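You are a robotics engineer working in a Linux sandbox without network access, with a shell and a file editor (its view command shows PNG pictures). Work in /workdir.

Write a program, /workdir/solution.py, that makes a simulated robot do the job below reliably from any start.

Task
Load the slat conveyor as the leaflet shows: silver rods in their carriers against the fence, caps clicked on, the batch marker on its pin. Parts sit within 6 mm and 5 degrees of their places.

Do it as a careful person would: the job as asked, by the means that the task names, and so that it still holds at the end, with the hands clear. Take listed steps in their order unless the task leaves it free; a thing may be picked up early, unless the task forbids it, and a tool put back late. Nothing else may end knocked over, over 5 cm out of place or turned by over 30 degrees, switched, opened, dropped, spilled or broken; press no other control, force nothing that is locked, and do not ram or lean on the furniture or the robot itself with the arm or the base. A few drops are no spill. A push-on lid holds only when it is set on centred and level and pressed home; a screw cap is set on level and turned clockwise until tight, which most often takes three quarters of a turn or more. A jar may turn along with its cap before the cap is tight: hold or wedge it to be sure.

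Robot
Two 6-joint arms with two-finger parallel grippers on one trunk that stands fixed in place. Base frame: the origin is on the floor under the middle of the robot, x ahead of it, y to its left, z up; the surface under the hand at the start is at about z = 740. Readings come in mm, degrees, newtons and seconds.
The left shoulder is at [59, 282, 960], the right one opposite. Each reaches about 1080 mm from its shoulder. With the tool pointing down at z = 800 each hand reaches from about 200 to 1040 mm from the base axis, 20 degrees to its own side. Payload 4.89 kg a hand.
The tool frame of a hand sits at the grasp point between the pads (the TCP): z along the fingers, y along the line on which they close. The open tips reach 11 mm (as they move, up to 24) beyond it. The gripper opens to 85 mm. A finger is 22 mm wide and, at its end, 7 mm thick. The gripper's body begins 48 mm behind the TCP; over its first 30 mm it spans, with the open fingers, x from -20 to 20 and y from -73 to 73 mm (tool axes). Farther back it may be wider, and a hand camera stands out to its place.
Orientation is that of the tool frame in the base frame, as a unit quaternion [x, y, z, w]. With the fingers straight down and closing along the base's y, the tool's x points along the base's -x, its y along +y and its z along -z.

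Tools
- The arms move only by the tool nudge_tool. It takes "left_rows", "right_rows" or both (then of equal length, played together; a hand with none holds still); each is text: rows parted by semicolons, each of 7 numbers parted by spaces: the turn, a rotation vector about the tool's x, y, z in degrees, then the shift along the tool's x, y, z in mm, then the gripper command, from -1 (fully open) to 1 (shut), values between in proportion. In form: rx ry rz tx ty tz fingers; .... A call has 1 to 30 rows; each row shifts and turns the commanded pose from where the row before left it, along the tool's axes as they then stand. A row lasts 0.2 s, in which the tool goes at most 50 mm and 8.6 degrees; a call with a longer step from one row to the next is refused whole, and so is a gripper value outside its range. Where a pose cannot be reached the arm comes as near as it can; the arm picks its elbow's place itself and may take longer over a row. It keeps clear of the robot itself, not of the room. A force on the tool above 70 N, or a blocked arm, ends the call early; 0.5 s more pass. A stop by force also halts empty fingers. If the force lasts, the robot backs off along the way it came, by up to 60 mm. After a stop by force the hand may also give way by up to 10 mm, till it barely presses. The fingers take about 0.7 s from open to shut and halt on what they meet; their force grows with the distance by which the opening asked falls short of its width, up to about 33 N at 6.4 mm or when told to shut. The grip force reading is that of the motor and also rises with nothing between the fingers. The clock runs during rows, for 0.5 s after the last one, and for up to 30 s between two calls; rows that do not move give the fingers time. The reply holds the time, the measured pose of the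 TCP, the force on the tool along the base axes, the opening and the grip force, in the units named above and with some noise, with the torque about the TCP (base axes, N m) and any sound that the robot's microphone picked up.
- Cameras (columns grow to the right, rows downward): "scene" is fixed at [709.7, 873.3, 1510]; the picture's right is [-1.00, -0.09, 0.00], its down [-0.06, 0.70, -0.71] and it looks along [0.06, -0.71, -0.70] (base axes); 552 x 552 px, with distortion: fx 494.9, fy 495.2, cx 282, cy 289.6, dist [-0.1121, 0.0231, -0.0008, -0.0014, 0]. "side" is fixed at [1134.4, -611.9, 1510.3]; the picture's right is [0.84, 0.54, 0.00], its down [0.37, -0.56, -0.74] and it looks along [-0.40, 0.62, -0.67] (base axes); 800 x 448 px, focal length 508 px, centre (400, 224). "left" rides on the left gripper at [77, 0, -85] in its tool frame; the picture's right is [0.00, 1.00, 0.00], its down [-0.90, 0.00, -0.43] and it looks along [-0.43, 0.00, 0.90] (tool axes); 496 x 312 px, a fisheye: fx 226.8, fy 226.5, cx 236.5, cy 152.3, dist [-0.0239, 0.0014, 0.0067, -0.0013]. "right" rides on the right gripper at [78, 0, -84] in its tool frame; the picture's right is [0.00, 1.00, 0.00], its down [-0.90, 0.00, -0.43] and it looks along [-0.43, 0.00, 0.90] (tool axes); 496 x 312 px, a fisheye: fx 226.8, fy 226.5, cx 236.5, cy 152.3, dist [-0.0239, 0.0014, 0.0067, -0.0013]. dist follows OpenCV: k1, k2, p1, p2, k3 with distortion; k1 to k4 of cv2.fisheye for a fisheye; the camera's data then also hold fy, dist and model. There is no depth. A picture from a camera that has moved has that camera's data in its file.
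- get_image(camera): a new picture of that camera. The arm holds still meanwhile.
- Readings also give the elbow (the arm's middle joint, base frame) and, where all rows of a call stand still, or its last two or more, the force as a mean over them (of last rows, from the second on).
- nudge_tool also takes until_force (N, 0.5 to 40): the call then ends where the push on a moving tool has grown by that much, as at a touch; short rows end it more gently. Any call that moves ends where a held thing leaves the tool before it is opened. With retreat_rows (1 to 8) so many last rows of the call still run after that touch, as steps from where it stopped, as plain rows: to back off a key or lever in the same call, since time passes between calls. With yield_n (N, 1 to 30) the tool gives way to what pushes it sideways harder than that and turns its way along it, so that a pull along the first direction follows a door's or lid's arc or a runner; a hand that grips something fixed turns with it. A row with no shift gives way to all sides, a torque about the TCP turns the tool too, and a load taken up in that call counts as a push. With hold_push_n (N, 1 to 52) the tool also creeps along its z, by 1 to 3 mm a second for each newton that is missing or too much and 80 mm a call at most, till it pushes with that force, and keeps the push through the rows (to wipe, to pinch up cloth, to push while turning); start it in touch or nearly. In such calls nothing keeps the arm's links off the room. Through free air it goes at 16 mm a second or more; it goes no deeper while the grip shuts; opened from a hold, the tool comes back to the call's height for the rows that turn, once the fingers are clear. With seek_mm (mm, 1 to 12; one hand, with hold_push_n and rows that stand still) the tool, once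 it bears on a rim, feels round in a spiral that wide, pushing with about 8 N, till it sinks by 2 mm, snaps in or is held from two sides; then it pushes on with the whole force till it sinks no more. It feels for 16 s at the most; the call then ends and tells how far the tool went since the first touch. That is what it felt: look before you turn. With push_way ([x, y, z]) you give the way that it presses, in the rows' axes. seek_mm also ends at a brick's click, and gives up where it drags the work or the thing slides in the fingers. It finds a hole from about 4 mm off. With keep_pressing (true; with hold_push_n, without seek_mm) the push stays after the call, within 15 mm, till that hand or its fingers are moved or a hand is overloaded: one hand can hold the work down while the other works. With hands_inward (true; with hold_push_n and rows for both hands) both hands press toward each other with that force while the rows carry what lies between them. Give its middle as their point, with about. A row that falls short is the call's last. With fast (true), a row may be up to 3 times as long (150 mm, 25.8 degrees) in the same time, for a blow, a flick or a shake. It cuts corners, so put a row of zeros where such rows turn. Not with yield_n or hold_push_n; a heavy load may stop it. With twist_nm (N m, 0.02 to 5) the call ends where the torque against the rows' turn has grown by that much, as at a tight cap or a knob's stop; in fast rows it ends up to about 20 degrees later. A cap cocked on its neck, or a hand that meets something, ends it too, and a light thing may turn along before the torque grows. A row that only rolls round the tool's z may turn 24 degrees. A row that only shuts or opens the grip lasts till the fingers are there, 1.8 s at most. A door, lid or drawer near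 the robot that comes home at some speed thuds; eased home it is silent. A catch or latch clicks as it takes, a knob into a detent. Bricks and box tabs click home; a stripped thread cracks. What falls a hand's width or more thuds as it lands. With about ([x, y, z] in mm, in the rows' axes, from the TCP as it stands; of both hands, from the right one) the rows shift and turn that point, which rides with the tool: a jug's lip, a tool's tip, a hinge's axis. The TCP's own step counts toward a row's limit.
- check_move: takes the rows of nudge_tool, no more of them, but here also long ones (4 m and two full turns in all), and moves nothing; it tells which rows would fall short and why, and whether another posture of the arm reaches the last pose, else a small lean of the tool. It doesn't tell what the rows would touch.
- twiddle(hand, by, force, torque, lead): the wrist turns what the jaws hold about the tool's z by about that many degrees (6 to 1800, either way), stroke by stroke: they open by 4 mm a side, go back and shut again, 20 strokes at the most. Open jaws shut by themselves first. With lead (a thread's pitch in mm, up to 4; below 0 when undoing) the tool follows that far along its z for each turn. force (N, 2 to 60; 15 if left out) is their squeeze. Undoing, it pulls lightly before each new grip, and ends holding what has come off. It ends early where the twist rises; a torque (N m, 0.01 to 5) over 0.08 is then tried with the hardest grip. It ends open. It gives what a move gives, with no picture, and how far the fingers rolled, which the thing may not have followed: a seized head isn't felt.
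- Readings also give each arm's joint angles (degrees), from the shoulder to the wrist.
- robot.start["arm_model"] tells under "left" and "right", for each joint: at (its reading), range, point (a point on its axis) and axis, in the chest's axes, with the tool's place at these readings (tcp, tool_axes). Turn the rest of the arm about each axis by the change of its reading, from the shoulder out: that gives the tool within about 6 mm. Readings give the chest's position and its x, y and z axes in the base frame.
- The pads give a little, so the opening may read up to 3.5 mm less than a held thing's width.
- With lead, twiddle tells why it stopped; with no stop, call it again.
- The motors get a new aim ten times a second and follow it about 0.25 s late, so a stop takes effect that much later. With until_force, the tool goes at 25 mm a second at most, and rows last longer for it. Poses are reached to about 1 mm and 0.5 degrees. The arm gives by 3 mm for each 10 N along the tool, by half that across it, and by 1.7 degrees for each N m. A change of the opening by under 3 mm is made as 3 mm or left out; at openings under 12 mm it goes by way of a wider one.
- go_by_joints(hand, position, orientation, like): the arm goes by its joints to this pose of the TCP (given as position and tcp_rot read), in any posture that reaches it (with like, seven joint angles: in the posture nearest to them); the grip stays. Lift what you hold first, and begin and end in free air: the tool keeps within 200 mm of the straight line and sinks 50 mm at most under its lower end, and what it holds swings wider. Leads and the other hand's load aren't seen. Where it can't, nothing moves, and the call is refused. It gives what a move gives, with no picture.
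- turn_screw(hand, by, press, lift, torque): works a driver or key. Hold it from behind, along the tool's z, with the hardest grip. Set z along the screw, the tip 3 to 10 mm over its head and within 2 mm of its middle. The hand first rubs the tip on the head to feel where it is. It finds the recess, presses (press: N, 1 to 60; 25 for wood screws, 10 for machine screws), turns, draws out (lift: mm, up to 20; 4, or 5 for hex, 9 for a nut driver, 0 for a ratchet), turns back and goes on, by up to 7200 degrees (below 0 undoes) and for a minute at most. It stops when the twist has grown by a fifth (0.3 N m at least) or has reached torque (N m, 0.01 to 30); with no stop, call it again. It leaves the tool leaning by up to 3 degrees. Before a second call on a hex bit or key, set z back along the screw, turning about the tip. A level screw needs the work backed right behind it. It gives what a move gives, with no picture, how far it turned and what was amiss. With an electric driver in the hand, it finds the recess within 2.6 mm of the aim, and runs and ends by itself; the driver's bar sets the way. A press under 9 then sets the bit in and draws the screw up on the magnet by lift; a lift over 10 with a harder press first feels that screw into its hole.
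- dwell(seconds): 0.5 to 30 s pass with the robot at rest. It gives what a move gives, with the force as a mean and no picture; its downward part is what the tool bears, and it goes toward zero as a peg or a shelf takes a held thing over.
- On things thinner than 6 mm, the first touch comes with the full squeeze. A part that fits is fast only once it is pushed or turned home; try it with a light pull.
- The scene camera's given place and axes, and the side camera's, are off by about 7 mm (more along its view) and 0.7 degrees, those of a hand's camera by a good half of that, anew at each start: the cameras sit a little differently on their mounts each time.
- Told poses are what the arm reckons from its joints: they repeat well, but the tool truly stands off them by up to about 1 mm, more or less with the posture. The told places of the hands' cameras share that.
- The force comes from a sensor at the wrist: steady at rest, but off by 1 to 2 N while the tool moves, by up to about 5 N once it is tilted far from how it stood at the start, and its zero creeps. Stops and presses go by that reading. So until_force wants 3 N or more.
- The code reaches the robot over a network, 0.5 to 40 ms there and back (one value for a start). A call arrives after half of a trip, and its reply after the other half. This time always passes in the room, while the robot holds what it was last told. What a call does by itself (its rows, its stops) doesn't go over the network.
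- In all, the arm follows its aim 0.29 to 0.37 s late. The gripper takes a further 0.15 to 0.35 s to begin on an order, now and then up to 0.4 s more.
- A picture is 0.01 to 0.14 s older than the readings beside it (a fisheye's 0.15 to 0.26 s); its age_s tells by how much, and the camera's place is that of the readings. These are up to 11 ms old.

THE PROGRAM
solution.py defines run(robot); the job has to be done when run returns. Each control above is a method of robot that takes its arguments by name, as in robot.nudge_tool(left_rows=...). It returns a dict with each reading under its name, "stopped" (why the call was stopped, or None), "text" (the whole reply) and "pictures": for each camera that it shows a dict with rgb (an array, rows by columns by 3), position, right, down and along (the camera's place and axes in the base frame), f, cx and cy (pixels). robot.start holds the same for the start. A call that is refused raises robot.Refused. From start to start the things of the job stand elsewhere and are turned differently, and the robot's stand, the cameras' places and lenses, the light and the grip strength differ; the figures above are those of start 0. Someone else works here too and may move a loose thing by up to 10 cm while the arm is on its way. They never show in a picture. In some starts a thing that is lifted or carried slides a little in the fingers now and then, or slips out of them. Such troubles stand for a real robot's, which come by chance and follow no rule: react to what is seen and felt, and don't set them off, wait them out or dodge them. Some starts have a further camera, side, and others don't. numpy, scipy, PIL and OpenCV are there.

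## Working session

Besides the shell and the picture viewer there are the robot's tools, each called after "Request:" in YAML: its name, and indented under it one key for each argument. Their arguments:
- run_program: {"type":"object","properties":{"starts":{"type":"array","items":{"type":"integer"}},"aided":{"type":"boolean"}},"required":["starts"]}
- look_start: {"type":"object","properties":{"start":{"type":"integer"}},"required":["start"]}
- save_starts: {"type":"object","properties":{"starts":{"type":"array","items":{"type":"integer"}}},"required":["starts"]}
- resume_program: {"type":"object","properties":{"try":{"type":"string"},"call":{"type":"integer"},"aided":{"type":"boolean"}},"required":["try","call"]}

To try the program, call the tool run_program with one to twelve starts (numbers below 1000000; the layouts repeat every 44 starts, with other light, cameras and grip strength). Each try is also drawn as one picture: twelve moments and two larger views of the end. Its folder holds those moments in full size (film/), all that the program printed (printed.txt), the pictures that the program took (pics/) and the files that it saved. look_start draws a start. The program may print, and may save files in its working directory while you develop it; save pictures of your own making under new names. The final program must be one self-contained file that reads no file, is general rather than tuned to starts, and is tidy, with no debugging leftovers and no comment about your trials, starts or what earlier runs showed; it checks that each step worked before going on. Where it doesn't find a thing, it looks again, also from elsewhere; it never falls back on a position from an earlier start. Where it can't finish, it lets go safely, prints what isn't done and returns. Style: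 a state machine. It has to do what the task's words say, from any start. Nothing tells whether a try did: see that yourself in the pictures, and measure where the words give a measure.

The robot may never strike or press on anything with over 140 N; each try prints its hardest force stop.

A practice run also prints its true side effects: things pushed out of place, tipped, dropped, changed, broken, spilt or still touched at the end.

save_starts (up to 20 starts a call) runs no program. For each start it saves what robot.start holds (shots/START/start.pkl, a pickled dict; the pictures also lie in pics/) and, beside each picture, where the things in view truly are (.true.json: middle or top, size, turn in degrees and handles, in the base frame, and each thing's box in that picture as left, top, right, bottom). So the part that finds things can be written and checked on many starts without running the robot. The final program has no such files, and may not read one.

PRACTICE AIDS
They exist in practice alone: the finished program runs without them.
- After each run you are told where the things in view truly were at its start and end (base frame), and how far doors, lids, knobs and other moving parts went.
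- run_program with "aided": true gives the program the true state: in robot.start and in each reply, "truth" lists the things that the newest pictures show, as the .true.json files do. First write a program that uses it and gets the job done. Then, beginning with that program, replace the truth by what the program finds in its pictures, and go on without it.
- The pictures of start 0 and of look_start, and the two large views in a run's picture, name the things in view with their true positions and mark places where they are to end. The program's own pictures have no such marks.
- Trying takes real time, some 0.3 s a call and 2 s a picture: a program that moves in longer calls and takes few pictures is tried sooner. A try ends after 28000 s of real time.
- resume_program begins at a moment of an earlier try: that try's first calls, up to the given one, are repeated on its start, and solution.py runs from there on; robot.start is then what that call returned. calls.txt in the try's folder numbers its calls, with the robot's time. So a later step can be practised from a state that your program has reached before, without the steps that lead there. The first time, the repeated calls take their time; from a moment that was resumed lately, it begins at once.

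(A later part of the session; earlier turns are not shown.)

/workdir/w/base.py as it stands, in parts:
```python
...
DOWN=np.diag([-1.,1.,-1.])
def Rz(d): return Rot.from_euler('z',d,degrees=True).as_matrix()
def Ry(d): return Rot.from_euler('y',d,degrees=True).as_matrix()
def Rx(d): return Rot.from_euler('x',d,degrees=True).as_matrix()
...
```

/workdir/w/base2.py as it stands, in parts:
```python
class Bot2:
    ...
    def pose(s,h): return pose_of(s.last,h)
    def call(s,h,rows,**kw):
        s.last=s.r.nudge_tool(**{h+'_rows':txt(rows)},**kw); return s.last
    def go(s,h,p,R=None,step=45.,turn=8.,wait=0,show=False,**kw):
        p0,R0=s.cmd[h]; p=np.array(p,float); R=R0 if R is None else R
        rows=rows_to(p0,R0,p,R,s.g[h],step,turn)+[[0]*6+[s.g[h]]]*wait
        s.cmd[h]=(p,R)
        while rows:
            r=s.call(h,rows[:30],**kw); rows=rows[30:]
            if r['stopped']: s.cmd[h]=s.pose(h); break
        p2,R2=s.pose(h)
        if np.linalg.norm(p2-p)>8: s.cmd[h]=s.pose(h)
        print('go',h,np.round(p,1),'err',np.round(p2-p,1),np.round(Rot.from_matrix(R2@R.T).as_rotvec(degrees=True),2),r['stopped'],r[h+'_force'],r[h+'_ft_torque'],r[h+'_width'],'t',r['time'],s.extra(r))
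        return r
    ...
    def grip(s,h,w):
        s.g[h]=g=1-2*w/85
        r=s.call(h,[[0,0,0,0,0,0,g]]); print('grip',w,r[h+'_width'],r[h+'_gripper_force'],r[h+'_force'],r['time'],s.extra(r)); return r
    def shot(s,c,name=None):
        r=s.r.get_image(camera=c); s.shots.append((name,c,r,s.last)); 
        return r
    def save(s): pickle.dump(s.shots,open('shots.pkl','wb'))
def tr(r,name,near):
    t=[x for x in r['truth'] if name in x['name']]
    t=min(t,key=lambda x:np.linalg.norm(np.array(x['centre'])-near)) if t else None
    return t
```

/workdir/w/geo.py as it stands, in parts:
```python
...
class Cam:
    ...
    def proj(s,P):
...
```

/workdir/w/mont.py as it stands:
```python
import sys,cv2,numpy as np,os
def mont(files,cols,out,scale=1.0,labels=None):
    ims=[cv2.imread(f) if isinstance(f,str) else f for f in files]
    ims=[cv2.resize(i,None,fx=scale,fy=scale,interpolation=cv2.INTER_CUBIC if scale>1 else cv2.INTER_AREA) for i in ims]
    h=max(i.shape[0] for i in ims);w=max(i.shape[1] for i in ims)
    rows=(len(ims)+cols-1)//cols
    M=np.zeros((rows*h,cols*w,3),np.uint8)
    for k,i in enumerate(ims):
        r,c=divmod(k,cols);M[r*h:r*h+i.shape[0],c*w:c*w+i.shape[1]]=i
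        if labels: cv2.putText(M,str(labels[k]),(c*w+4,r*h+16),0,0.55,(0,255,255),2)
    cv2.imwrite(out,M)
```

View /workdir/w/m1.png

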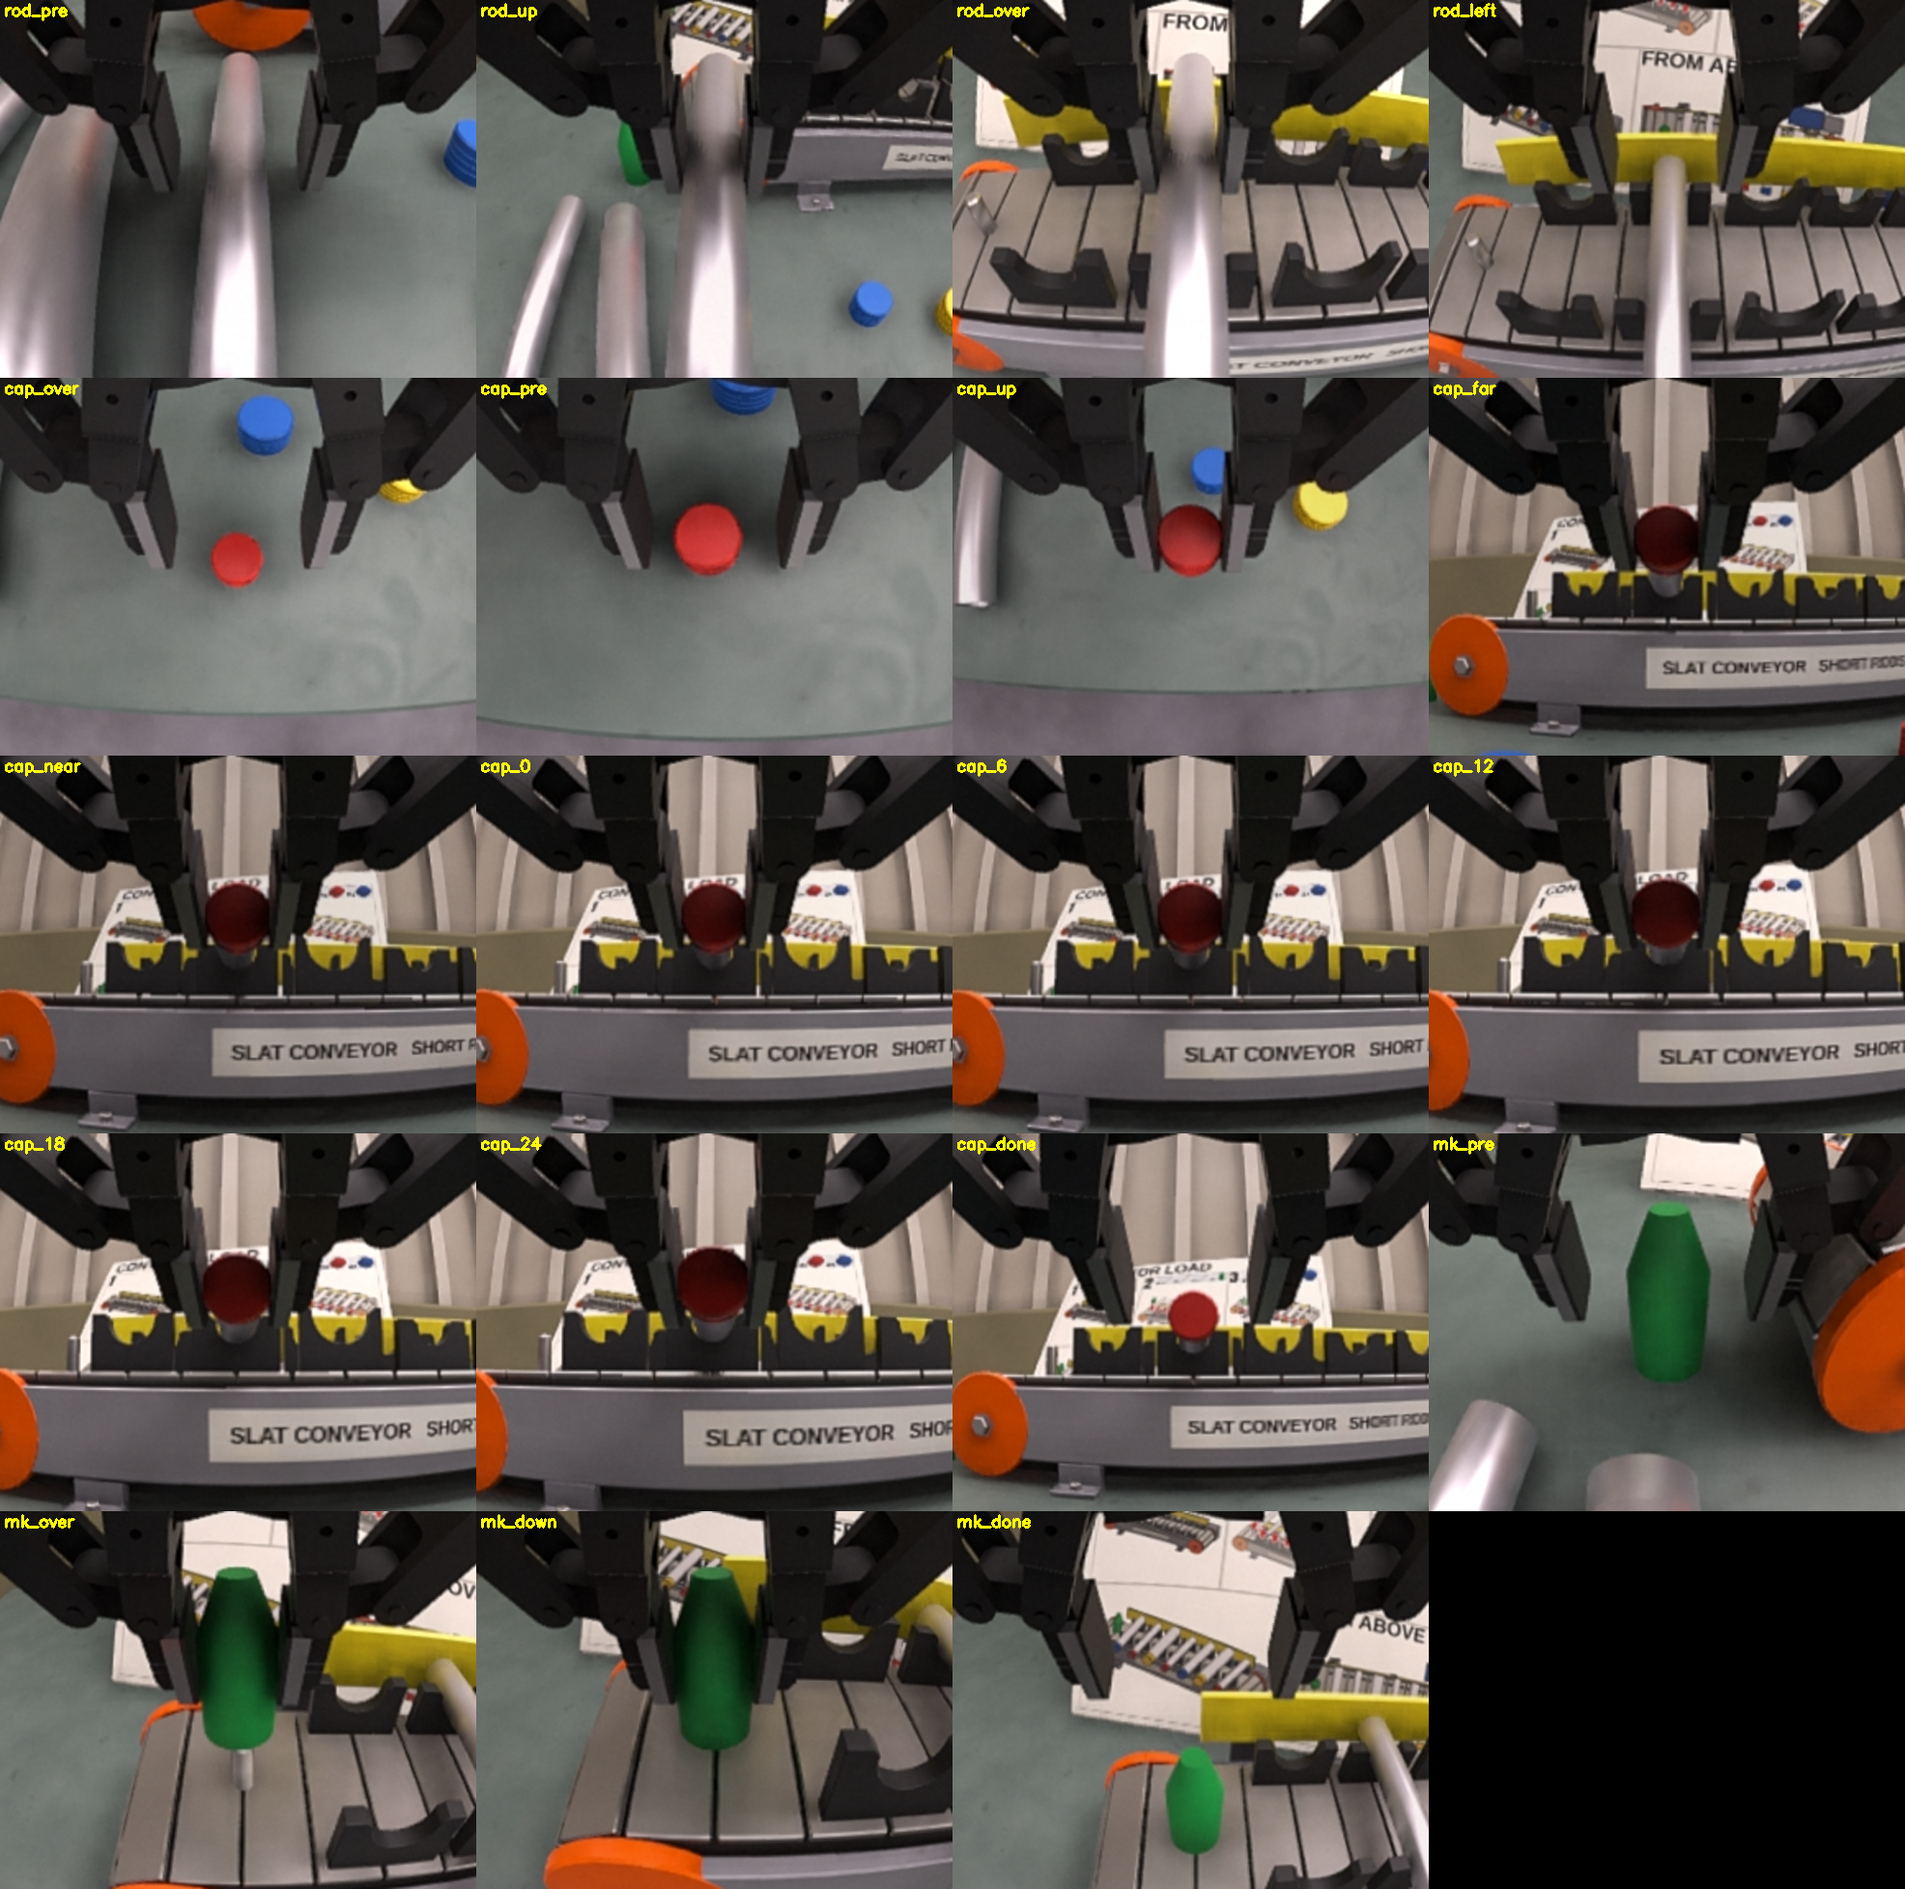

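```bash
cd /workdir/w; sed -n 42,60p ../runs/005_start0/calls.txt; cat > ex4.py <<'E'
def fine(b,h,p,R,n=3):
    for i in range(n):
        p1,R1=b.pose(h);pc,Rc=b.cmd[h]
        if np.linalg.norm(p-p1)<.5: break
        b.go(h,pc+(p-p1)*.8,Rc,wait=1)
def run(robot):
    b=Bot2(robot);h='left';b.g[h]=1
    b.cmd[h]=(np.array([719.4,136.1,848.4]),Ry(-68)@DOWN)
    O=np.array([908.7,50.7,740])
    R=Ry(-68)@DOWN;off=np.array([-0.42,0,19.58])
    mouth=O+[-122,87,101.5+1]
    def at(dx): return mouth+[dx-9,0,0]-R@off
    b.go(h,at(-4),R,step=10,wait=2);fine(b,h,at(-4),R)
    r=b.shot(h,'cap_near');print(tr(r,'red',mouth))
    p0=b.cmd[h][0]
    for dx in range(2,34,2):
        r=b.go(h,p0+[dx,0,0],R,wait=2)
        if dx%8==0: r2=b.shot(h,'cap_%d'%dx);print(tr(r2,'red',mouth),tr(r2,'thin',mouth))
        if r[h+'_force'][0]<-26: break
    p=b.pose(h)[0]
    b.go(h,[p[0],*b.cmd[h][0][1:]],R)
    b.grip(h,40)
    b.go(h,at(-25),R,wait=2);r=b.shot(h,'cap_done');print(tr(r,'red',mouth),tr(r,'thin',mouth))
    b.grip(h,0)
    tcp=mouth+[-14,0,0]-R@np.array([0,0,24.6])+[0,0,-6]
    b.go(h,tcp-[8,0,0],R,wait=2)
    for dx in range(0,34,3):
        r=b.go(h,tcp+[dx,0,0],R,wait=2)
        if r[h+'_force'][0]<-42: break
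    r=b.shot(h,'pressed');print(tr(r,'red',mouth),tr(r,'thin',mouth))
    b.go(h,tcp-[30,0,0],R,wait=2)
    b.grip(h,85)
    b.go(h,[790,137,900],DOWN,wait=2);r=b.shot(h,'above');print(tr(r,'red',mouth),tr(r,'thin',mouth))
    b.go(h,[800,137,885],Ry(20)@DOWN,wait=2);r=b.shot(h,'above')
    b.save()
E
sed -i 's/if np.linalg.norm(p2-p)>8:/if np.linalg.norm(p2-p)>25:/' base2.py
cat base.py base2.py ex4.py > ../solution.py
```

```text
42 53.3 s nudge_tool
43 54.8 s nudge_tool
44 54.9 s get_image
45 56.6 s nudge_tool
46 56.6 s get_image
47 58.6 s nudge_tool
48 60.3 s nudge_tool
49 60.3 s get_image
50 63.9 s nudge_tool
51 63.9 s get_image
52 63.9 s get_image
53 65.9 s nudge_tool
54 65.9 s get_image
55 67.2 s nudge_tool
56 67.3 s get_image
57 68.6 s nudge_tool
58 69.9 s nudge_tool
59 71.2 s nudge_tool
60 71.2 s get_image
```

Request:
resume_program:
  try: "005_start0"
  call: 50
  aided: true

```text
start 0: the program ran to its end; ended at 115 s after 44 calls; force stops 0; side effects: none; picture: runs/006_start0/film.png
truly, at the start (base frame, mm): medium silver rod middle [720.0, -284.0, 752.0], turned -95.0 degrees; thin silver rod middle [711.0, 522.0, 750.0], turned -80.0 degrees; thick silver rod middle [736.0, 360.0, 756.0], turned 94.0 degrees; thin silver rod middle [788.0, -225.0, 750.0], turned 95.0 degrees; medium silver rod middle [754.0, 423.0, 752.0], turned -97.0 degrees; thick silver rod middle [764.0, -344.0, 756.0], turned 95.0 degrees; thin silver rod middle [715.0, 302.0, 750.0], turned -95.0 degrees; batch marker middle [889.0, 360.0, 771.0], turned -72.0 degrees; blue rod cap middle [734.0, 196.0, 749.0], turned 105.0 degrees; red rod cap middle [770.0, 3.0, 749.0], turned -161.0 degrees; yellow rod cap middle [684.0, -165.0, 749.0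], turned 45.0 degrees; red rod cap middle [664.0, 209.0, 749.0], turned -9.0 degrees; blue rod cap middle [753.0, -133.0, 749.0], turned -115.0 degrees; yellow rod cap middle [715.0, 125.0, 749.0], turned 29.0 degrees; red rod cap middle [668.0, -36.0, 749.0], turned 85.0 degrees
truly, at the end (base frame, mm): medium silver rod middle [720.0, -284.0, 752.0], turned -95.0 degrees; thin silver rod middle [711.0, 522.0, 750.0], turned -80.0 degrees; thick silver rod middle [736.0, 360.0, 756.0], turned 94.0 degrees; thin silver rod middle [788.0, -225.0, 750.0], turned 95.0 degrees; medium silver rod middle [754.0, 423.0, 752.0], turned -97.0 degrees; thick silver rod middle [764.0, -344.0, 756.0], turned 95.0 degrees; thin silver rod middle [876.0, 138.0, 841.0], turned -90.0 degrees; batch marker middle [889.0, 360.0, 771.0], turned -72.0 degrees; blue rod cap middle [734.0, 196.0, 749.0], turned 105.0 degrees; red rod cap middle [770.0, 3.0, 749.0], turned -161.0 degrees; yellow rod cap middle [684.0, -165.0, 749.0], turned 45.0 degrees; red rod cap middle [793.0, 137.0, 841.0], turned -90.0 degrees; blue rod cap middle [753.0, -133.0, 749.0], turned -115.0 degrees; yellow rod cap middle [715.0, 125.0, 749.0], turned 29.0 degrees; red rod cap middle [668.0, -36.0, 749.0], turned 85.0 degrees; leaflet middle [1137.0, 159.0, 873.0], turned -104.0 degrees
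20.0, 20.0, 180.0], 'yaw': -90.0, 'tilt': 90, 'foot_top_z': [831.0, 851.0]}
grip 0 0.0 26.3 [-0.4, -1.5, 1.4] 92.0 {}
go left [741.9 137.7 845.7] err [ 0.1 -1.2 -1.9] [-0.42  0.17  0.41] None [-0.8, -1.0, 1.3] [0.08, 0.08, 0.19] 0.0 t 93.3 {}
go left [749.9 137.7 845.7] err [ 0.  -0.8 -1.5] [-0.32  0.17  0.47] None [-0.6, -2.1, 1.7] [0.14, 0.16, 0.33] 0.0 t 94.6 {}
go left [752.9 137.7 845.7] err [ 0.1 -0.5 -1.5] [-0.32  0.17  0.47] None [-0.8, -1.3, 1.3] [0.09, 0.08, 0.22] 0.0 t 95.9 {}
go left [755.9 137.7 845.7] err [ 0.2 -1.2 -1.5] [-0.42  0.17  0.41] None [-0.7, -1.5, 1.6] [0.1, 0.12, 0.25] 0.0 t 97.2 {}
go left [758.9 137.7 845.7] err [-0.5 -1.1 -1.6] [-0.32  0.17  0.47] None [-3.4, -1.7, 1.5] [0.11, 0.1, 0.27] 0.0 t 98.5 {}
go left [761.9 137.7 845.7] err [-3.2 -1.3 -1.4] [-0.35  0.17  0.32] None [-11.3, -1.6, 1.6] [0.1, 0.11, 0.26] 0.0 t 99.8 {}
go left [764.9 137.7 845.7] err [-6.  -1.4 -1.6] [-0.35  0.02  0.32] None [-17.4, -1.3, 2.7] [0.1, 0.06, 0.25] 0.0 t 101.1 {}
go left [767.9 137.7 845.7] err [-9.1 -1.9 -1.3] [-0.35  0.17  0.32] None [-26.4, -1.7, 2.4] [0.11, 0.06, 0.29] 0.0 t 102.4 {}
go left [770.9 137.7 845.7] err [-11.9  -2.4  -1.3] [-0.29  0.17  0.22] None [-34.8, -1.6, 2.8] [0.11, 0.05, 0.27] 0.0 t 103.7 {}
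go left [773.9 137.7 845.7] err [-14.6  -3.2  -1.4] [-0.29  0.17  0.22] None [-41.7, -1.9, 2.7] [0.11, 0.04, 0.27] 0.0 t 105.0 {}
go left [776.9 137.7 845.7] err [-17.5  -3.1  -1.3] [-0.22  0.17  0.13] None [-50.8, -1.8, 2.8] [0.11, 0.05, 0.28] 0.0 t 106.4 {}
{'name': 'red rod cap', 'centre': [793.0, 136.0, 841.0], 'size': [22.0, 22.0, 18.0], 'yaw': -87.0, 'tilt': 90, 'foot_top_z': [828.0, 854.0]} {'name': 'thin silver rod', 'centre': [876.0, 137.0, 841.0], 'size': [20.0, 20.0, 180.0], 'yaw': -89.0, 'tilt': 90, 'foot_top_z': [831.0, 851.0]}
go left [719.9 137.7 845.7] err [ 0.3 -1.1 -2. ] [-0.32  0.02  0.48] None [0.1, -1.5, 1.1] [0.13, 0.13, 0.23] 0.0 t 107.9 {}
grip 85 84.8 0.1 [0.1, -1.5, 1.1] 109.8 {}
go left [790. 137. 900.] err [ 0.  -0.3 -1.8] [-0.46  0.11  0.34] None [0.1, -0.6, -0.2] [0.09, 0.0, -0.02] 84.8 t 112.7 {}
{'name': 'red rod cap', 'centre': [793.0, 137.0, 841.0], 'size': [22.0, 22.0, 18.0], 'yaw': -90.0, 'tilt': 90, 'foot_top_z': [828.0, 854.0]} {'name': 'thin silver rod', 'centre': [876.0, 138.0, 841.0], 'size': [20.0, 20.0, 180.0], 'yaw': -90.0, 'tilt': 90, 'foot_top_z': [831.0, 851.0]}
go left [800. 137. 885.] err [ 0.4 -0.7 -2.2] [-0.17 -0.19  0.38] None [0.3, -0.7, -0.4] [0.09, 0.06, -0.04] 84.8 t 114.5 {}
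```

```bash
cd /workdir; cat $(ls -d runs/* | tail -1)/printed.txt | cut -c1-420
```

```text
go left [755.4 137.7 849.4] err [-0.3 -0.9 -0.9] [-0.32  0.17  0.06] None [-0.9, -1.2, 1.5] [0.1, 0.11, 0.2] 22.0 t 65.8 {}
go left [755.6 138.4 850.2] err [-0.6 -0.6 -0.8] [-0.32  0.17  0.06] None [-0.9, -1.5, 1.2] [0.13, 0.06, 0.24] 22.0 t 66.9 {}
{'name': 'red rod cap', 'centre': [772.0, 138.0, 841.0], 'size': [22.0, 22.0, 18.0], 'yaw': -92.0, 'tilt': 90, 'foot_top_z': [829.0, 854.0]}
go left [757.6 138.4 850.2] err [-0.6 -0.4 -0.9] [-0.32  0.17  0.06] None [-0.8, -1.3, 1.3] [0.1, 0.09, 0.21] 22.0 t 68.2 {}
go left [759.6 138.4 850.2] err [-0.5 -1.2 -0.7] [-0.32  0.17  0.06] None [-0.9, -1.6, 1.0] [0.1, 0.05, 0.24] 22.0 t 69.5 {}
go left [761.6 138.4 850.2] err [-0.6 -1.  -0.8] [-0.32  0.17  0.06] None [-1.2, -1.2, 1.4] [0.09, 0.07, 0.22] 22.0 t 70.8 {}
go left [763.6 138.4 850.2] err [-0.5 -0.8 -0.7] [-0.32  0.17  0.06] None [-0.7, -1.4, 1.1] [0.1, 0.08, 0.24] 22.0 t 72.2 {}
{'name': 'red rod cap', 'centre': [780.0, 137.0, 841.0], 'size': [22.0, 22.0, 18.0], 'yaw': -92.0, 'tilt': 90, 'foot_top_z': [829.0, 854.0]} {'name': 'thin silver rod', 'centre': [876.0, 137.0, 841.0], 'size': [20.0, 20.0, 180.0], 'yaw': -90.0, 'tilt': 90, 'foot_top_z': [831.0, 851.0]}
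go left [765.6 138.4 850.2] err [-0.7 -0.6 -1. ] [-0.32  0.17  0.06] None [-1.1, -1.4, 1.1] [0.1, 0.05, 0.22] 22.0 t 73.5 {}
go left [767.6 138.4 850.2] err [-0.8 -0.4 -0.9] [-0.32  0.17  0.06] None [-1.1, -1.8, 1.4] [0.13, 0.08, 0.28] 22.0 t 74.8 {}
go left [769.6 138.4 850.2] err [-0.5 -1.3 -1.1] [-0.32  0.17  0.06] None [-0.7, -1.2, 1.6] [0.1, 0.14, 0.19] 22.0 t 76.1 {}
go left [771.6 138.4 850.2] err [-0.4 -1.  -1.1] [-0.32  0.17  0.06] None [-0.9, -1.5, 1.3] [0.11, 0.09, 0.23] 22.0 t 77.4 {}
{'name': 'red rod cap', 'centre': [788.0, 137.0, 841.0], 'size': [22.0, 22.0, 18.0], 'yaw': -92.0, 'tilt': 90, 'foot_top_z': [828.0, 854.0]} {'name': 'thin silver rod', 'centre': [876.0, 137.0, 841.0], 'size': [20.0, 20.0, 180.0], 'yaw': -90.0, 'tilt': 90, 'foot_top_z': [831.0, 851.0]}
go left [773.6 138.4 850.2] err [-0.6 -0.8 -1.1] [-0.32  0.17  0.06] None [-0.9, -1.5, 1.5] [0.1, 0.11, 0.26] 22.0 t 78.8 {}
go left [775.6 138.4 850.2] err [-0.8 -0.8 -0.8] [-0.32  0.17  0.06] None [-2.6, -0.9, 1.1] [0.08, 0.07, 0.18] 22.0 t 80.1 {}
go left [777.6 138.4 850.2] err [-2.6 -0.9 -1. ] [-0.32  0.17  0.06] None [-9.1, -1.0, 2.2] [0.1, 0.09, 0.2] 22.0 t 81.4 {}
go left [779.6 138.4 850.2] err [-4.4 -1.1 -1. ] [-0.25  0.43 -0.03] None [-14.9, -0.9, 1.4] [0.09, 0.16, 0.21] 22.0 t 82.7 {}
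{'name': 'red rod cap', 'centre': [792.0, 137.0, 841.0], 'size': [22.0, 22.0, 18.0], 'yaw': -90.0, 'tilt': 90, 'foot_top_z': [828.0, 853.0]} {'name': 'thin silver rod', 'centre': [876.0, 137.0, 841.0], 'size': [20.0, 20.0, 180.0], 'yaw': -90.0, 'tilt': 90, 'foot_top_z': [831.0, 851.0]}
go left [781.6 138.4 850.2] err [-5.7 -0.9 -1.1] [-0.32  0.27  0.06] None [-17.5, -1.0, 2.8] [0.12, 0.19, 0.31] 22.0 t 84.1 {'heard': 'snap'}
go left [783.6 138.4 850.2] err [-7.6 -1.1 -1.2] [-0.32  0.27  0.06] None [-23.4, -0.8, 3.1] [0.12, 0.19, 0.3] 22.0 t 85.4 {}
go left [785.6 138.4 850.2] err [-9.2 -1.4 -1.2] [-0.25  0.43 -0.03] None [-27.8, -0.8, 3.4] [0.12, 0.29, 0.3] 22.0 t 86.7 {}
go left [776.4 138.4 850.2] err [-0.4 -0.4 -1.7] [-0.35  0.17 -0.1 ] None [-1.2, -1.7, 1.8] [0.09, 0.12, 0.19] 22.0 t 87.6 {}
grip 40 40.0 0.0 [-0.8, -1.1, 1.5] 89.3 {}
go left [734.4 137.7 849.4] err [ 0.3 -0.9 -1.5] [-0.42  0.17  0.41] None [-0.5, -1.5, 1.3] [0.14, 0.11, 0.23] 40.0 t 90.6 {}
{'name': 'red rod cap', 'centre': [793.0, 137.0, 841.0], 'size': [22.0, 22.0, 18.0], 'yaw': -90.0, 'tilt': 90, 'foot_top_z': [828.0, 854.0]} {'name': 'thin silver rod', 'centre': [876.0, 138.0, 841.0], 'size': [20.0, 20.0, 180.0], 'yaw': -90.0, 'tilt': 90, 'foot_top_z': [831.0, 851.0]}
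grip 0 0.0 26.3 [-0.4, -1.5, 1.4] 92.0 {}
go left [741.9 137.7 845.7] err [ 0.1 -1.2 -1.9] [-0.42  0.17  0.41] None [-0.8, -1.0, 1.3] [0.08, 0.08, 0.19] 0.0 t 93.3 {}
go left [749.9 137.7 845.7] err [ 0.  -0.8 -1.5] [-0.32  0.17  0.47] None [-0.6, -2.1, 1.7] [0.14, 0.16, 0.33] 0.0 t 94.6 {}
go left [752.9 137.7 845.7] err [ 0.1 -0.5 -1.5] [-0.32  0.17  0.47] None [-0.8, -1.3, 1.3] [0.09, 0.08, 0.22] 0.0 t 95.9 {}
go left [755.9 137.7 845.7] err [ 0.2 -1.2 -1.5] [-0.42  0.17  0.41] None [-0.7, -1.5, 1.6] [0.1, 0.12, 0.25] 0.0 t 97.2 {}
go left [758.9 137.7 845.7] err [-0.5 -1.1 -1.6] [-0.32  0.17  0.47] None [-3.4, -1.7, 1.5] [0.11, 0.1, 0.27] 0.0 t 98.5 {}
go left [761.9 137.7 845.7] err [-3.2 -1.3 -1.4] [-0.35  0.17  0.32] None [-11.3, -1.6, 1.6] [0.1, 0.11, 0.26] 0.0 t 99.8 {}
go left [764.9 137.7 845.7] err [-6.  -1.4 -1.6] [-0.35  0.02  0.32] None [-17.4, -1.3, 2.7] [0.1, 0.06, 0.25] 0.0 t 101.1 {}
go left [767.9 137.7 845.7] err [-9.1 -1.9 -1.3] [-0.35  0.17  0.32] None [-26.4, -1.7, 2.4] [0.11, 0.06, 0.29] 0.0 t 102.4 {}
go left [770.9 137.7 845.7] err [-11.9  -2.4  -1.3] [-0.29  0.17  0.22] None [-34.8, -1.6, 2.8] [0.11, 0.05, 0.27] 0.0 t 103.7 {}
go left [773.9 137.7 845.7] err [-14.6  -3.2  -1.4] [-0.29  0.17  0.22] None [-41.7, -1.9, 2.7] [0.11, 0.04, 0.27] 0.0 t 105.0 {}
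go left [776.9 137.7 845.7] err [-17.5  -3.1  -1.3] [-0.22  0.17  0.13] None [-50.8, -1.8, 2.8] [0.11, 0.05, 0.28] 0.0 t 106.4 {}
{'name': 'red rod cap', 'centre': [793.0, 136.0, 841.0], 'size': [22.0, 22.0, 18.0], 'yaw': -87.0, 'tilt': 90, 'foot_top_z': [828.0, 854.0]} {'name': 'thin silver rod', 'centre': [876.0, 137.0, 841.0], 'size': [20.0, 20.0, 180.0], 'yaw': -89.0, 'tilt': 90, 'foot_top_z': [831.0, 851.0]}
go left [719.9 137.7 845.7] err [ 0.3 -1.1 -2. ] [-0.32  0.02  0.48] None [0.1, -1.5, 1.1] [0.13, 0.13, 0.23] 0.0 t 107.9 {}
grip 85 84.8 0.1 [0.1, -1.5, 1.1] 109.8 {}
go left [790. 137. 900.] err [ 0.  -0.3 -1.8] [-0.46  0.11  0.34] None [0.1, -0.6, -0.2] [0.09, 0.0, -0.02] 84.8 t 112.7 {}
{'name': 'red rod cap', 'centre': [793.0, 137.0, 841.0], 'size': [22.0, 22.0, 18.0], 'yaw': -90.0, 'tilt': 90, 'foot_top_z': [828.0, 854.0]} {'name': 'thin silver rod', 'centre': [876.0, 138.0, 841.0], 'size': [20.0, 20.0, 180.0], 'yaw': -90.0, 'tilt': 90, 'foot_top_z': [831.0, 851.0]}
go left [800. 137. 885.] err [ 0.4 -0.7 -2.2] [-0.17 -0.19  0.38] None [0.3, -0.7, -0.4] [0.09, 0.06, -0.04] 84.8 t 114.5 {}
```

```bash
cd /workdir/w; cat > t5.py <<'E'
from geo import *
from mont import *
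import time
np.set_printoptions(precision=1,suppress=True,linewidth=200)
def masks(rgb):
    hsv=cv2.cvtColor(rgb,cv2.COLOR_RGB2HSV).astype(int);h,s,v=hsv[...,0],hsv[...,1],hsv[...,2]
    return ((h>=4)&(h<=16)&(s>150)&(v>90)),((h>=21)&(h<=34)&(s>120)&(v>90))
a=np.radians(np.arange(-90,91,45))
W=np.array([[sx*58,sy*232+30*np.sin(t),40+33*np.cos(t)] for sx in(-1,1) for sy in(-1,1) for t in a])
Fe=np.array([[60,y,112] for y in np.linspace(-220,195,12)])
def find(cams):
    M=[[cv2.GaussianBlur(m.astype(np.float32),(0,0),2.5) for m in masks(c.rgb)] for c in cams]
    def score(G):
        tot=np.zeros(len(G));c_,s_=np.cos(np.radians(G[:,2:3])),np.sin(np.radians(G[:,2:3]))
        for P,k in((W,0),(Fe,1)):
            Q=np.stack([G[:,:1]+c_*P[:,0]-s_*P[:,1],G[:,1:2]+s_*P[:,0]+c_*P[:,1],np.broadcast_to(740+P[:,2],(len(G),len(P)))],-1)
            for c,m in zip(cams,M):
                uv=c.proj(Q).astype(np.float32)
                tot+=cv2.remap(m[k],uv[...,0],uv[...,1],cv2.INTER_LINEAR).mean(1)
        return tot
    G=np.stack(np.meshgrid(np.arange(700,1200,15.),np.arange(-250,300,20.),np.arange(-30,31,3.)),-1).reshape(-1,3)
    b=G[score(G).argmax()]
    G=b+np.stack(np.meshgrid(np.arange(-12,13,2.),np.arange(-20,21,2.),np.arange(-3,3.1,.5)),-1).reshape(-1,3)
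    s=score(G);return G[s.argmax()],s.max()
ims=[];out=[];leaf=[]
for i in range(20):
    d=pickle.load(open(f'../shots/{i}/start.pkl','rb'));t=time.time()
    C={k:Cam(p) for k,p in d['pictures'].items()}
    g,s=find([C['scene'],C['left'],C['right']]);g2,s2=find([C['scene']])
    T=json.load(open(f'../shots/{i}/pics/000_scene.true.json'))['things']
    caps=np.array([x['centre'] for x in T if 'cap' in x['name']]);rods=np.array([x['centre'] for x in T if 'silver' in x['name']]);mk=np.array([x['centre'] for x in T if 'marker' in x['name']])
    L=lambda P:(P-[g[0],g[1],740])@Rz(g[2])
    print(i,g,round(s,2),g2-g,'caps',L(caps).min(0)[:2],L(caps).max(0)[:2],'rods',L(rods).min(0)[:2],L(rods).max(0)[:2],'mk',L(mk)[0,:2])
    out.append(g)
    c=C['side'];R=Rz(g[2]);o=np.array([g[0],g[1],740])
    c=C['scene'];u=c.proj(o+R@[190,30,110]).astype(int)
    im=np.pad(c.rgb,((100,100),(100,100),(0,0)))[u[1]+30:u[1]+190,u[0]+20:u[0]+180,::-1]
    leaf.append(im.copy())
np.save('conv.npy',out)
mont(leaf,5,'m1.png',2.45,list(range(20)))
E
python3 t5.py
```

```text
0 [906.  52.   0.] 2.32 [  2.  -36.   -0.5] caps [-242. -217.] [-136.  157.] rods [-195. -396.] [-118.  470.] mk [-17. 308.]
1 [951. -50.   0.] 3.02 [ 0.   0.  -0.5] caps [-255. -194.] [-151.  189.] rods [-205. -450.] [-120.  452.] mk [121. 409.]
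2 [899.   96.   -0.5] 2.79 [-2.  22.   0.5] caps [-288.5 -161.5] [-106.5  168.5] rods [-192.1 -387.1] [-117.6  473.3] mk [ 23.1 337.2]
3 [897.   0.   0.] 1.75 [30.   6.  -0.5] caps [-228. -157.] [-85. 188.] rods [-195. -452.] [-104.  494.] mk [135. 439.]
4 [885. 136.   0.] 1.87 [-3.  -6.   0.5] caps [-248. -199.] [-92. 114.] rods [-182. -428.] [-58. 457.] mk [ 30. 411.]
5 [910. 102.   0.] 2.21 [2.  6.  0.5] caps [-223. -219.] [-124.  166.] rods [-201. -444.] [-104.  500.] mk [ 27. 332.]
6 [897.  -4.   0.] 2.74 [ 0. -2.  0.] caps [-274. -189.] [-132.  183.] rods [-192. -406.] [-85. 480.] mk [141. 320.]
7 [957.   52.   -0.5] 2.77 [2. 2. 0.] caps [-281.6 -336. ] [-150.8  136.7] rods [-184.2 -413.3] [-56.4 501.5] mk [ 62.8 372.6]
8 [964.   4.   0.] 2.41 [4.  0.  0.5] caps [-231. -145.] [-109.  147.] rods [-211. -447.] [-160.  462.] mk [ 25. 338.]
9 [1013.     2.     0.5] 2.91 [ 2. -4.  0.] caps [-255.1 -127.4] [-168.4  146.2] rods [-205.7 -436.2] [-84.9 469.8] mk [-42.7 374.4]
10 [841.  -50.   -0.5] 2.69 [ 0.  10.   0.5] caps [-266.4 -181.3] [-114.1  153.3] rods [-195.  -471.1] [-63.  457.5] mk [131.  344.2]
11 [893.  112.    0.5] 2.59 [-2.  2.  0.] caps [-259.7 -198.7] [-87.8 128.5] rods [-186.4 -466.4] [-74.1 444.9] mk [ 72.7 310.4]
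12 [895. 102.   0.] 2.86 [0.  2.  0.5] caps [-270. -205.] [-122.  109.] rods [-195. -438.] [-102.  470.] mk [152. 315.]
13 [899. -56.   0.] 2.68 [ -4. -14.   0.] caps [-287. -198.] [-108.  172.] rods [-201. -479.] [-60. 479.] mk [ -4. 404.]
14 [871.  104.    0.5] 1.93 [3. 0. 0.] caps [-289.  -233.5] [-177.5  184.1] rods [-221.9 -486.3] [-86.2 470.8] mk [-51.5 286.5]
15 [908.    4.   -0.5] 2.74 [0. 0. 0.] caps [-266.  -180.3] [-143.1  115.7] rods [-190.  -448.7] [-57.4 505.5] mk [155.3 311.4]
16 [861.  -2.   0.] 3.07 [ 2. -4.  0.] caps [-283. -162.] [-163.  108.] rods [-206. -452.] [-97. 451.] mk [  2. 312.]
17 [895.   -8.   -0.5] 2.45 [-4.  -8.   0.5] caps [-264.4 -194.3] [-141.5  163.7] rods [-194.7 -420.5] [-80.1 510.3] mk [-46.7 314.6]
18 [856.  52.   0.] 3.34 [ 0. 18.  0.] caps [-292. -181.] [-98.  57.] rods [-205. -410.] [-104.  479.] mk [ 42. 309.]
19 [858.    4.    0.5] 3.09 [ 1. -4.  0.] caps [-272.2 -187.8] [-143.   164.9] rods [-192.7 -442.9] [-79.1 479.1] mk [ 28.9 337.8]
```

View /workdir/w/m1.png

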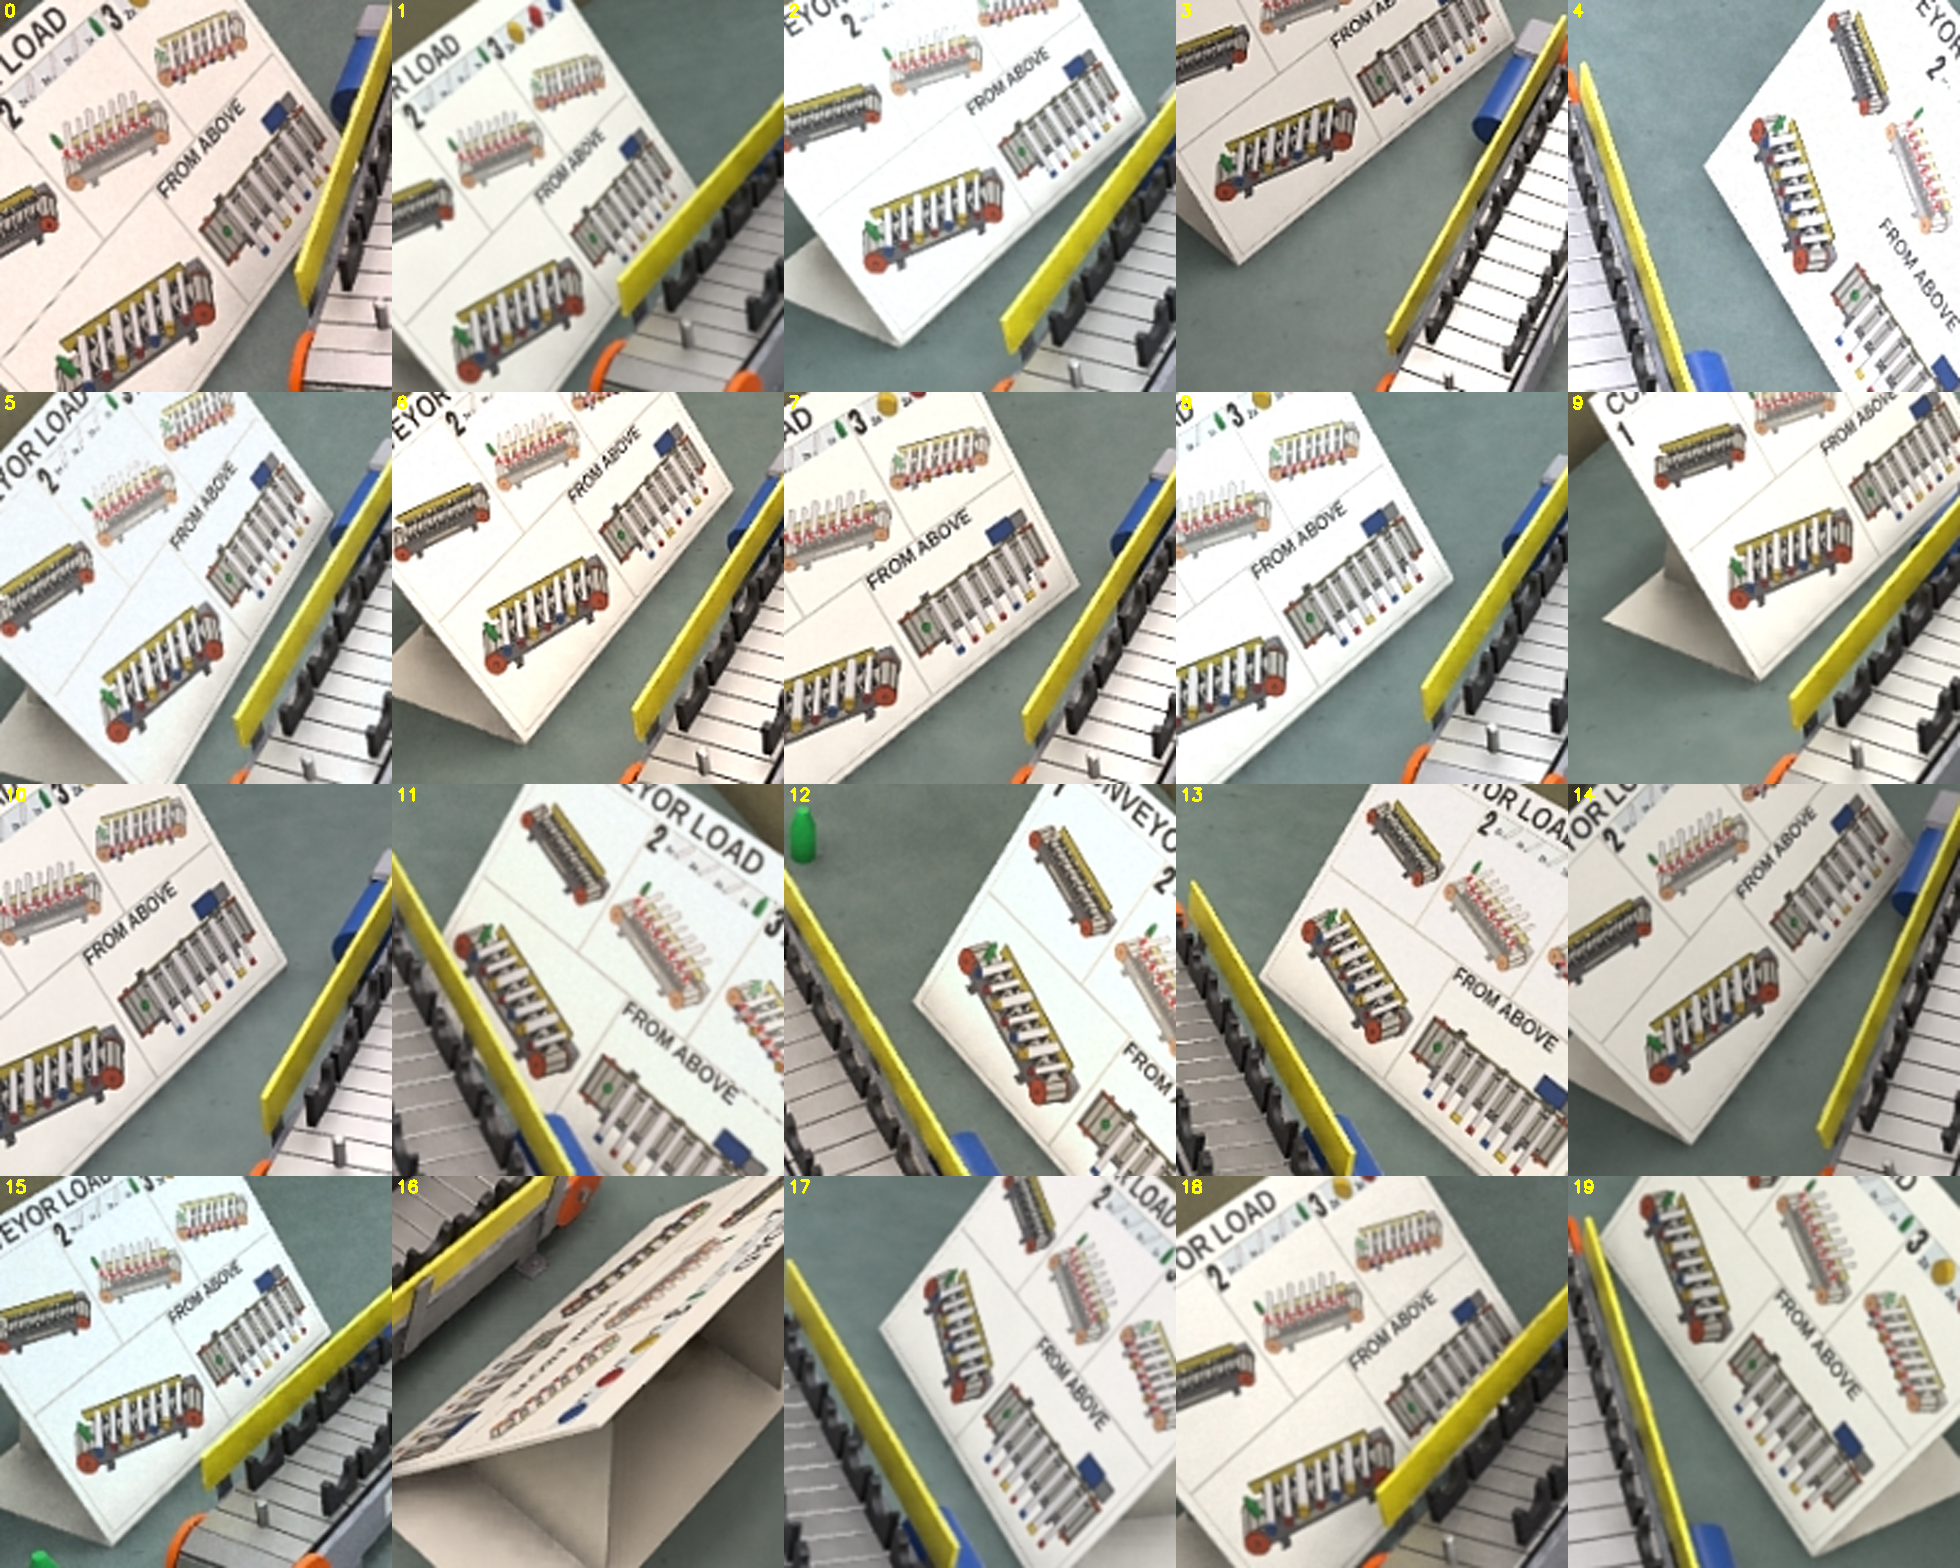

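```bash
cd /workdir/w; cat > ex5.py <<'E'
def run(robot):
    b=Bot2(robot)
    b.go('left',[650,100,950],DOWN,wait=2)
    Rv=Rx(64.5)@Rz(90)@DOWN
    b.go('right',[650,-250,1050],Rz(90)@DOWN)
    b.go('right',[650,-130,990],Rv,wait=2)
    b.shot('right','side85');b.grip('left',30);b.shot('right','side30')
    b.go('left',[650,100,950],Rz(90)@DOWN,wait=2)
    for w in(0,22,34,45,60,85):
        b.grip('left',w);b.call('left',[[0]*6+[b.g['left']]]*2);b.shot('right','front%d'%w);b.shot('left','own%d'%w)
    b.go('right',[600,-350,1050],Rz(90)@DOWN)
    b.go('left',[700,200,900],Ry(-68)@DOWN,wait=2);b.shot('scene','s');b.shot('side','s')
    b.save()
E
cat base.py base2.py ex5.py > ../solution.py
```

```text
(no output)
```

Request:
run_program:
  starts: [0]
  aided: true

```text
start 0: the program ran to its end; ended at 36 s after 35 calls; force stops 0; side effects: none; picture: runs/007_start0/film.png
truly, at the start (base frame, mm): medium silver rod middle [720.0, -284.0, 752.0], turned -95.0 degrees; thin silver rod middle [711.0, 522.0, 750.0], turned -80.0 degrees; thick silver rod middle [736.0, 360.0, 756.0], turned 94.0 degrees; thin silver rod middle [788.0, -225.0, 750.0], turned 95.0 degrees; medium silver rod middle [754.0, 423.0, 752.0], turned -97.0 degrees; thick silver rod middle [764.0, -344.0, 756.0], turned 95.0 degrees; thin silver rod middle [715.0, 302.0, 750.0], turned -95.0 degrees; batch marker middle [889.0, 360.0, 771.0], turned -72.0 degrees; blue rod cap middle [734.0, 196.0, 749.0], turned 105.0 degrees; red rod cap middle [770.0, 3.0, 749.0], turned -161.0 degrees; yellow rod cap middle [684.0, -165.0, 749.0], turned 45.0 degrees; red rod cap middle [664.0, 209.0, 749.0], turned -9.0 degrees; blue rod cap middle [753.0, -133.0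, 749.0], turned -115.0 degrees; yellow rod cap middle [715.0, 125.0, 749.0], turned 29.0 degrees; red rod cap middle [668.0, -36.0, 749.0], turned 85.0 degrees
truly, at the end (base frame, mm): medium silver rod middle [720.0, -284.0, 752.0], turned -95.0 degrees; thin silver rod middle [711.0, 522.0, 750.0], turned -80.0 degrees; thick silver rod middle [736.0, 360.0, 756.0], turned 94.0 degrees; thin silver rod middle [788.0, -225.0, 750.0], turned 95.0 degrees; medium silver rod middle [754.0, 423.0, 752.0], turned -97.0 degrees; thick silver rod middle [764.0, -344.0, 756.0], turned 95.0 degrees; thin silver rod middle [715.0, 302.0, 750.0], turned -95.0 degrees; batch marker middle [889.0, 360.0, 771.0], turned -72.0 degrees; blue rod cap middle [734.0, 196.0, 749.0], turned 105.0 degrees; red rod cap middle [770.0, 3.0, 749.0], turned -161.0 degrees; yellow rod cap middle [684.0, -165.0, 749.0], turned 45.0 degrees; red rod cap middle [664.0, 209.0, 749.0], turned -9.0 degrees; blue rod cap middle [753.0, -133.0, 749.0], turned -115.0 degrees; yellow rod cap middle [715.0, 125.0, 749.0], turned 29.0 degrees; red rod cap middle [668.0, -36.0, 749.0], turned 85.0 degrees; leaflet middle [1137.0, 159.0, 873.0], turned -104.0 degrees
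go left [650. 100. 950.] err [-0.1 -0.1  0.1] [ 0.   -0.11  0.  ] None [0.3, -0.3, 0.4] [0.06, 0.06, 0.0] 85.3 t 2.3 {}
go right [ 650. -250. 1050.] err [ 0.1  0.3 -0.7] [0.   0.16 0.16] None [-0.3, -0.2, -0.2] [0.01, -0.07, -0.01] 85.3 t 5.4 {}
go right [ 650. -130.  990.] err [ 0.2 -0.3 -0.1] [ 0.07 -0.28  0.3 ] None [-0.7, 0.6, 0.1] [0.01, -0.07, -0.07] 85.3 t 8.3 {}
grip 30 30.4 0.0 [-0.1, -0.3, 0.5] 10.1 {}
go left [650. 100. 950.] err [-0.2  0.1  0.1] [0. 0. 0.] None [0.1, -0.1, -0.3] [0.01, 0.04, -0.01] 30.4 t 13.7 {}
grip 0 0.0 23.8 [0.0, -0.1, -0.3] 15.2 {}
grip 22 22.0 0.1 [0.1, -0.1, -0.5] 17.7 {}
grip 34 34.0 0.1 [0.3, -0.5, -0.1] 20.2 {}
grip 45 44.8 0.0 [-0.1, -0.1, -0.1] 22.9 {}
grip 60 60.1 0.0 [0.2, -0.1, -0.4] 25.4 {}
grip 85 84.8 0.1 [0.2, -0.3, -0.4] 27.9 {}
go right [ 600. -350. 1050.] err [-0.5  0.2  0.2] [ 0.16 -0.   -0.16] None [-0.6, 0.3, 0.1] [-0.05, -0.08, -0.02] 85.3 t 31.6 {}
go left [700. 200. 900.] err [ 0.2 -0.1  0. ] [0.09 0.17 0.06] None [-0.9, -1.4, 1.6] [0.1, 0.11, 0.24] 84.8 t 35.5 {}
```

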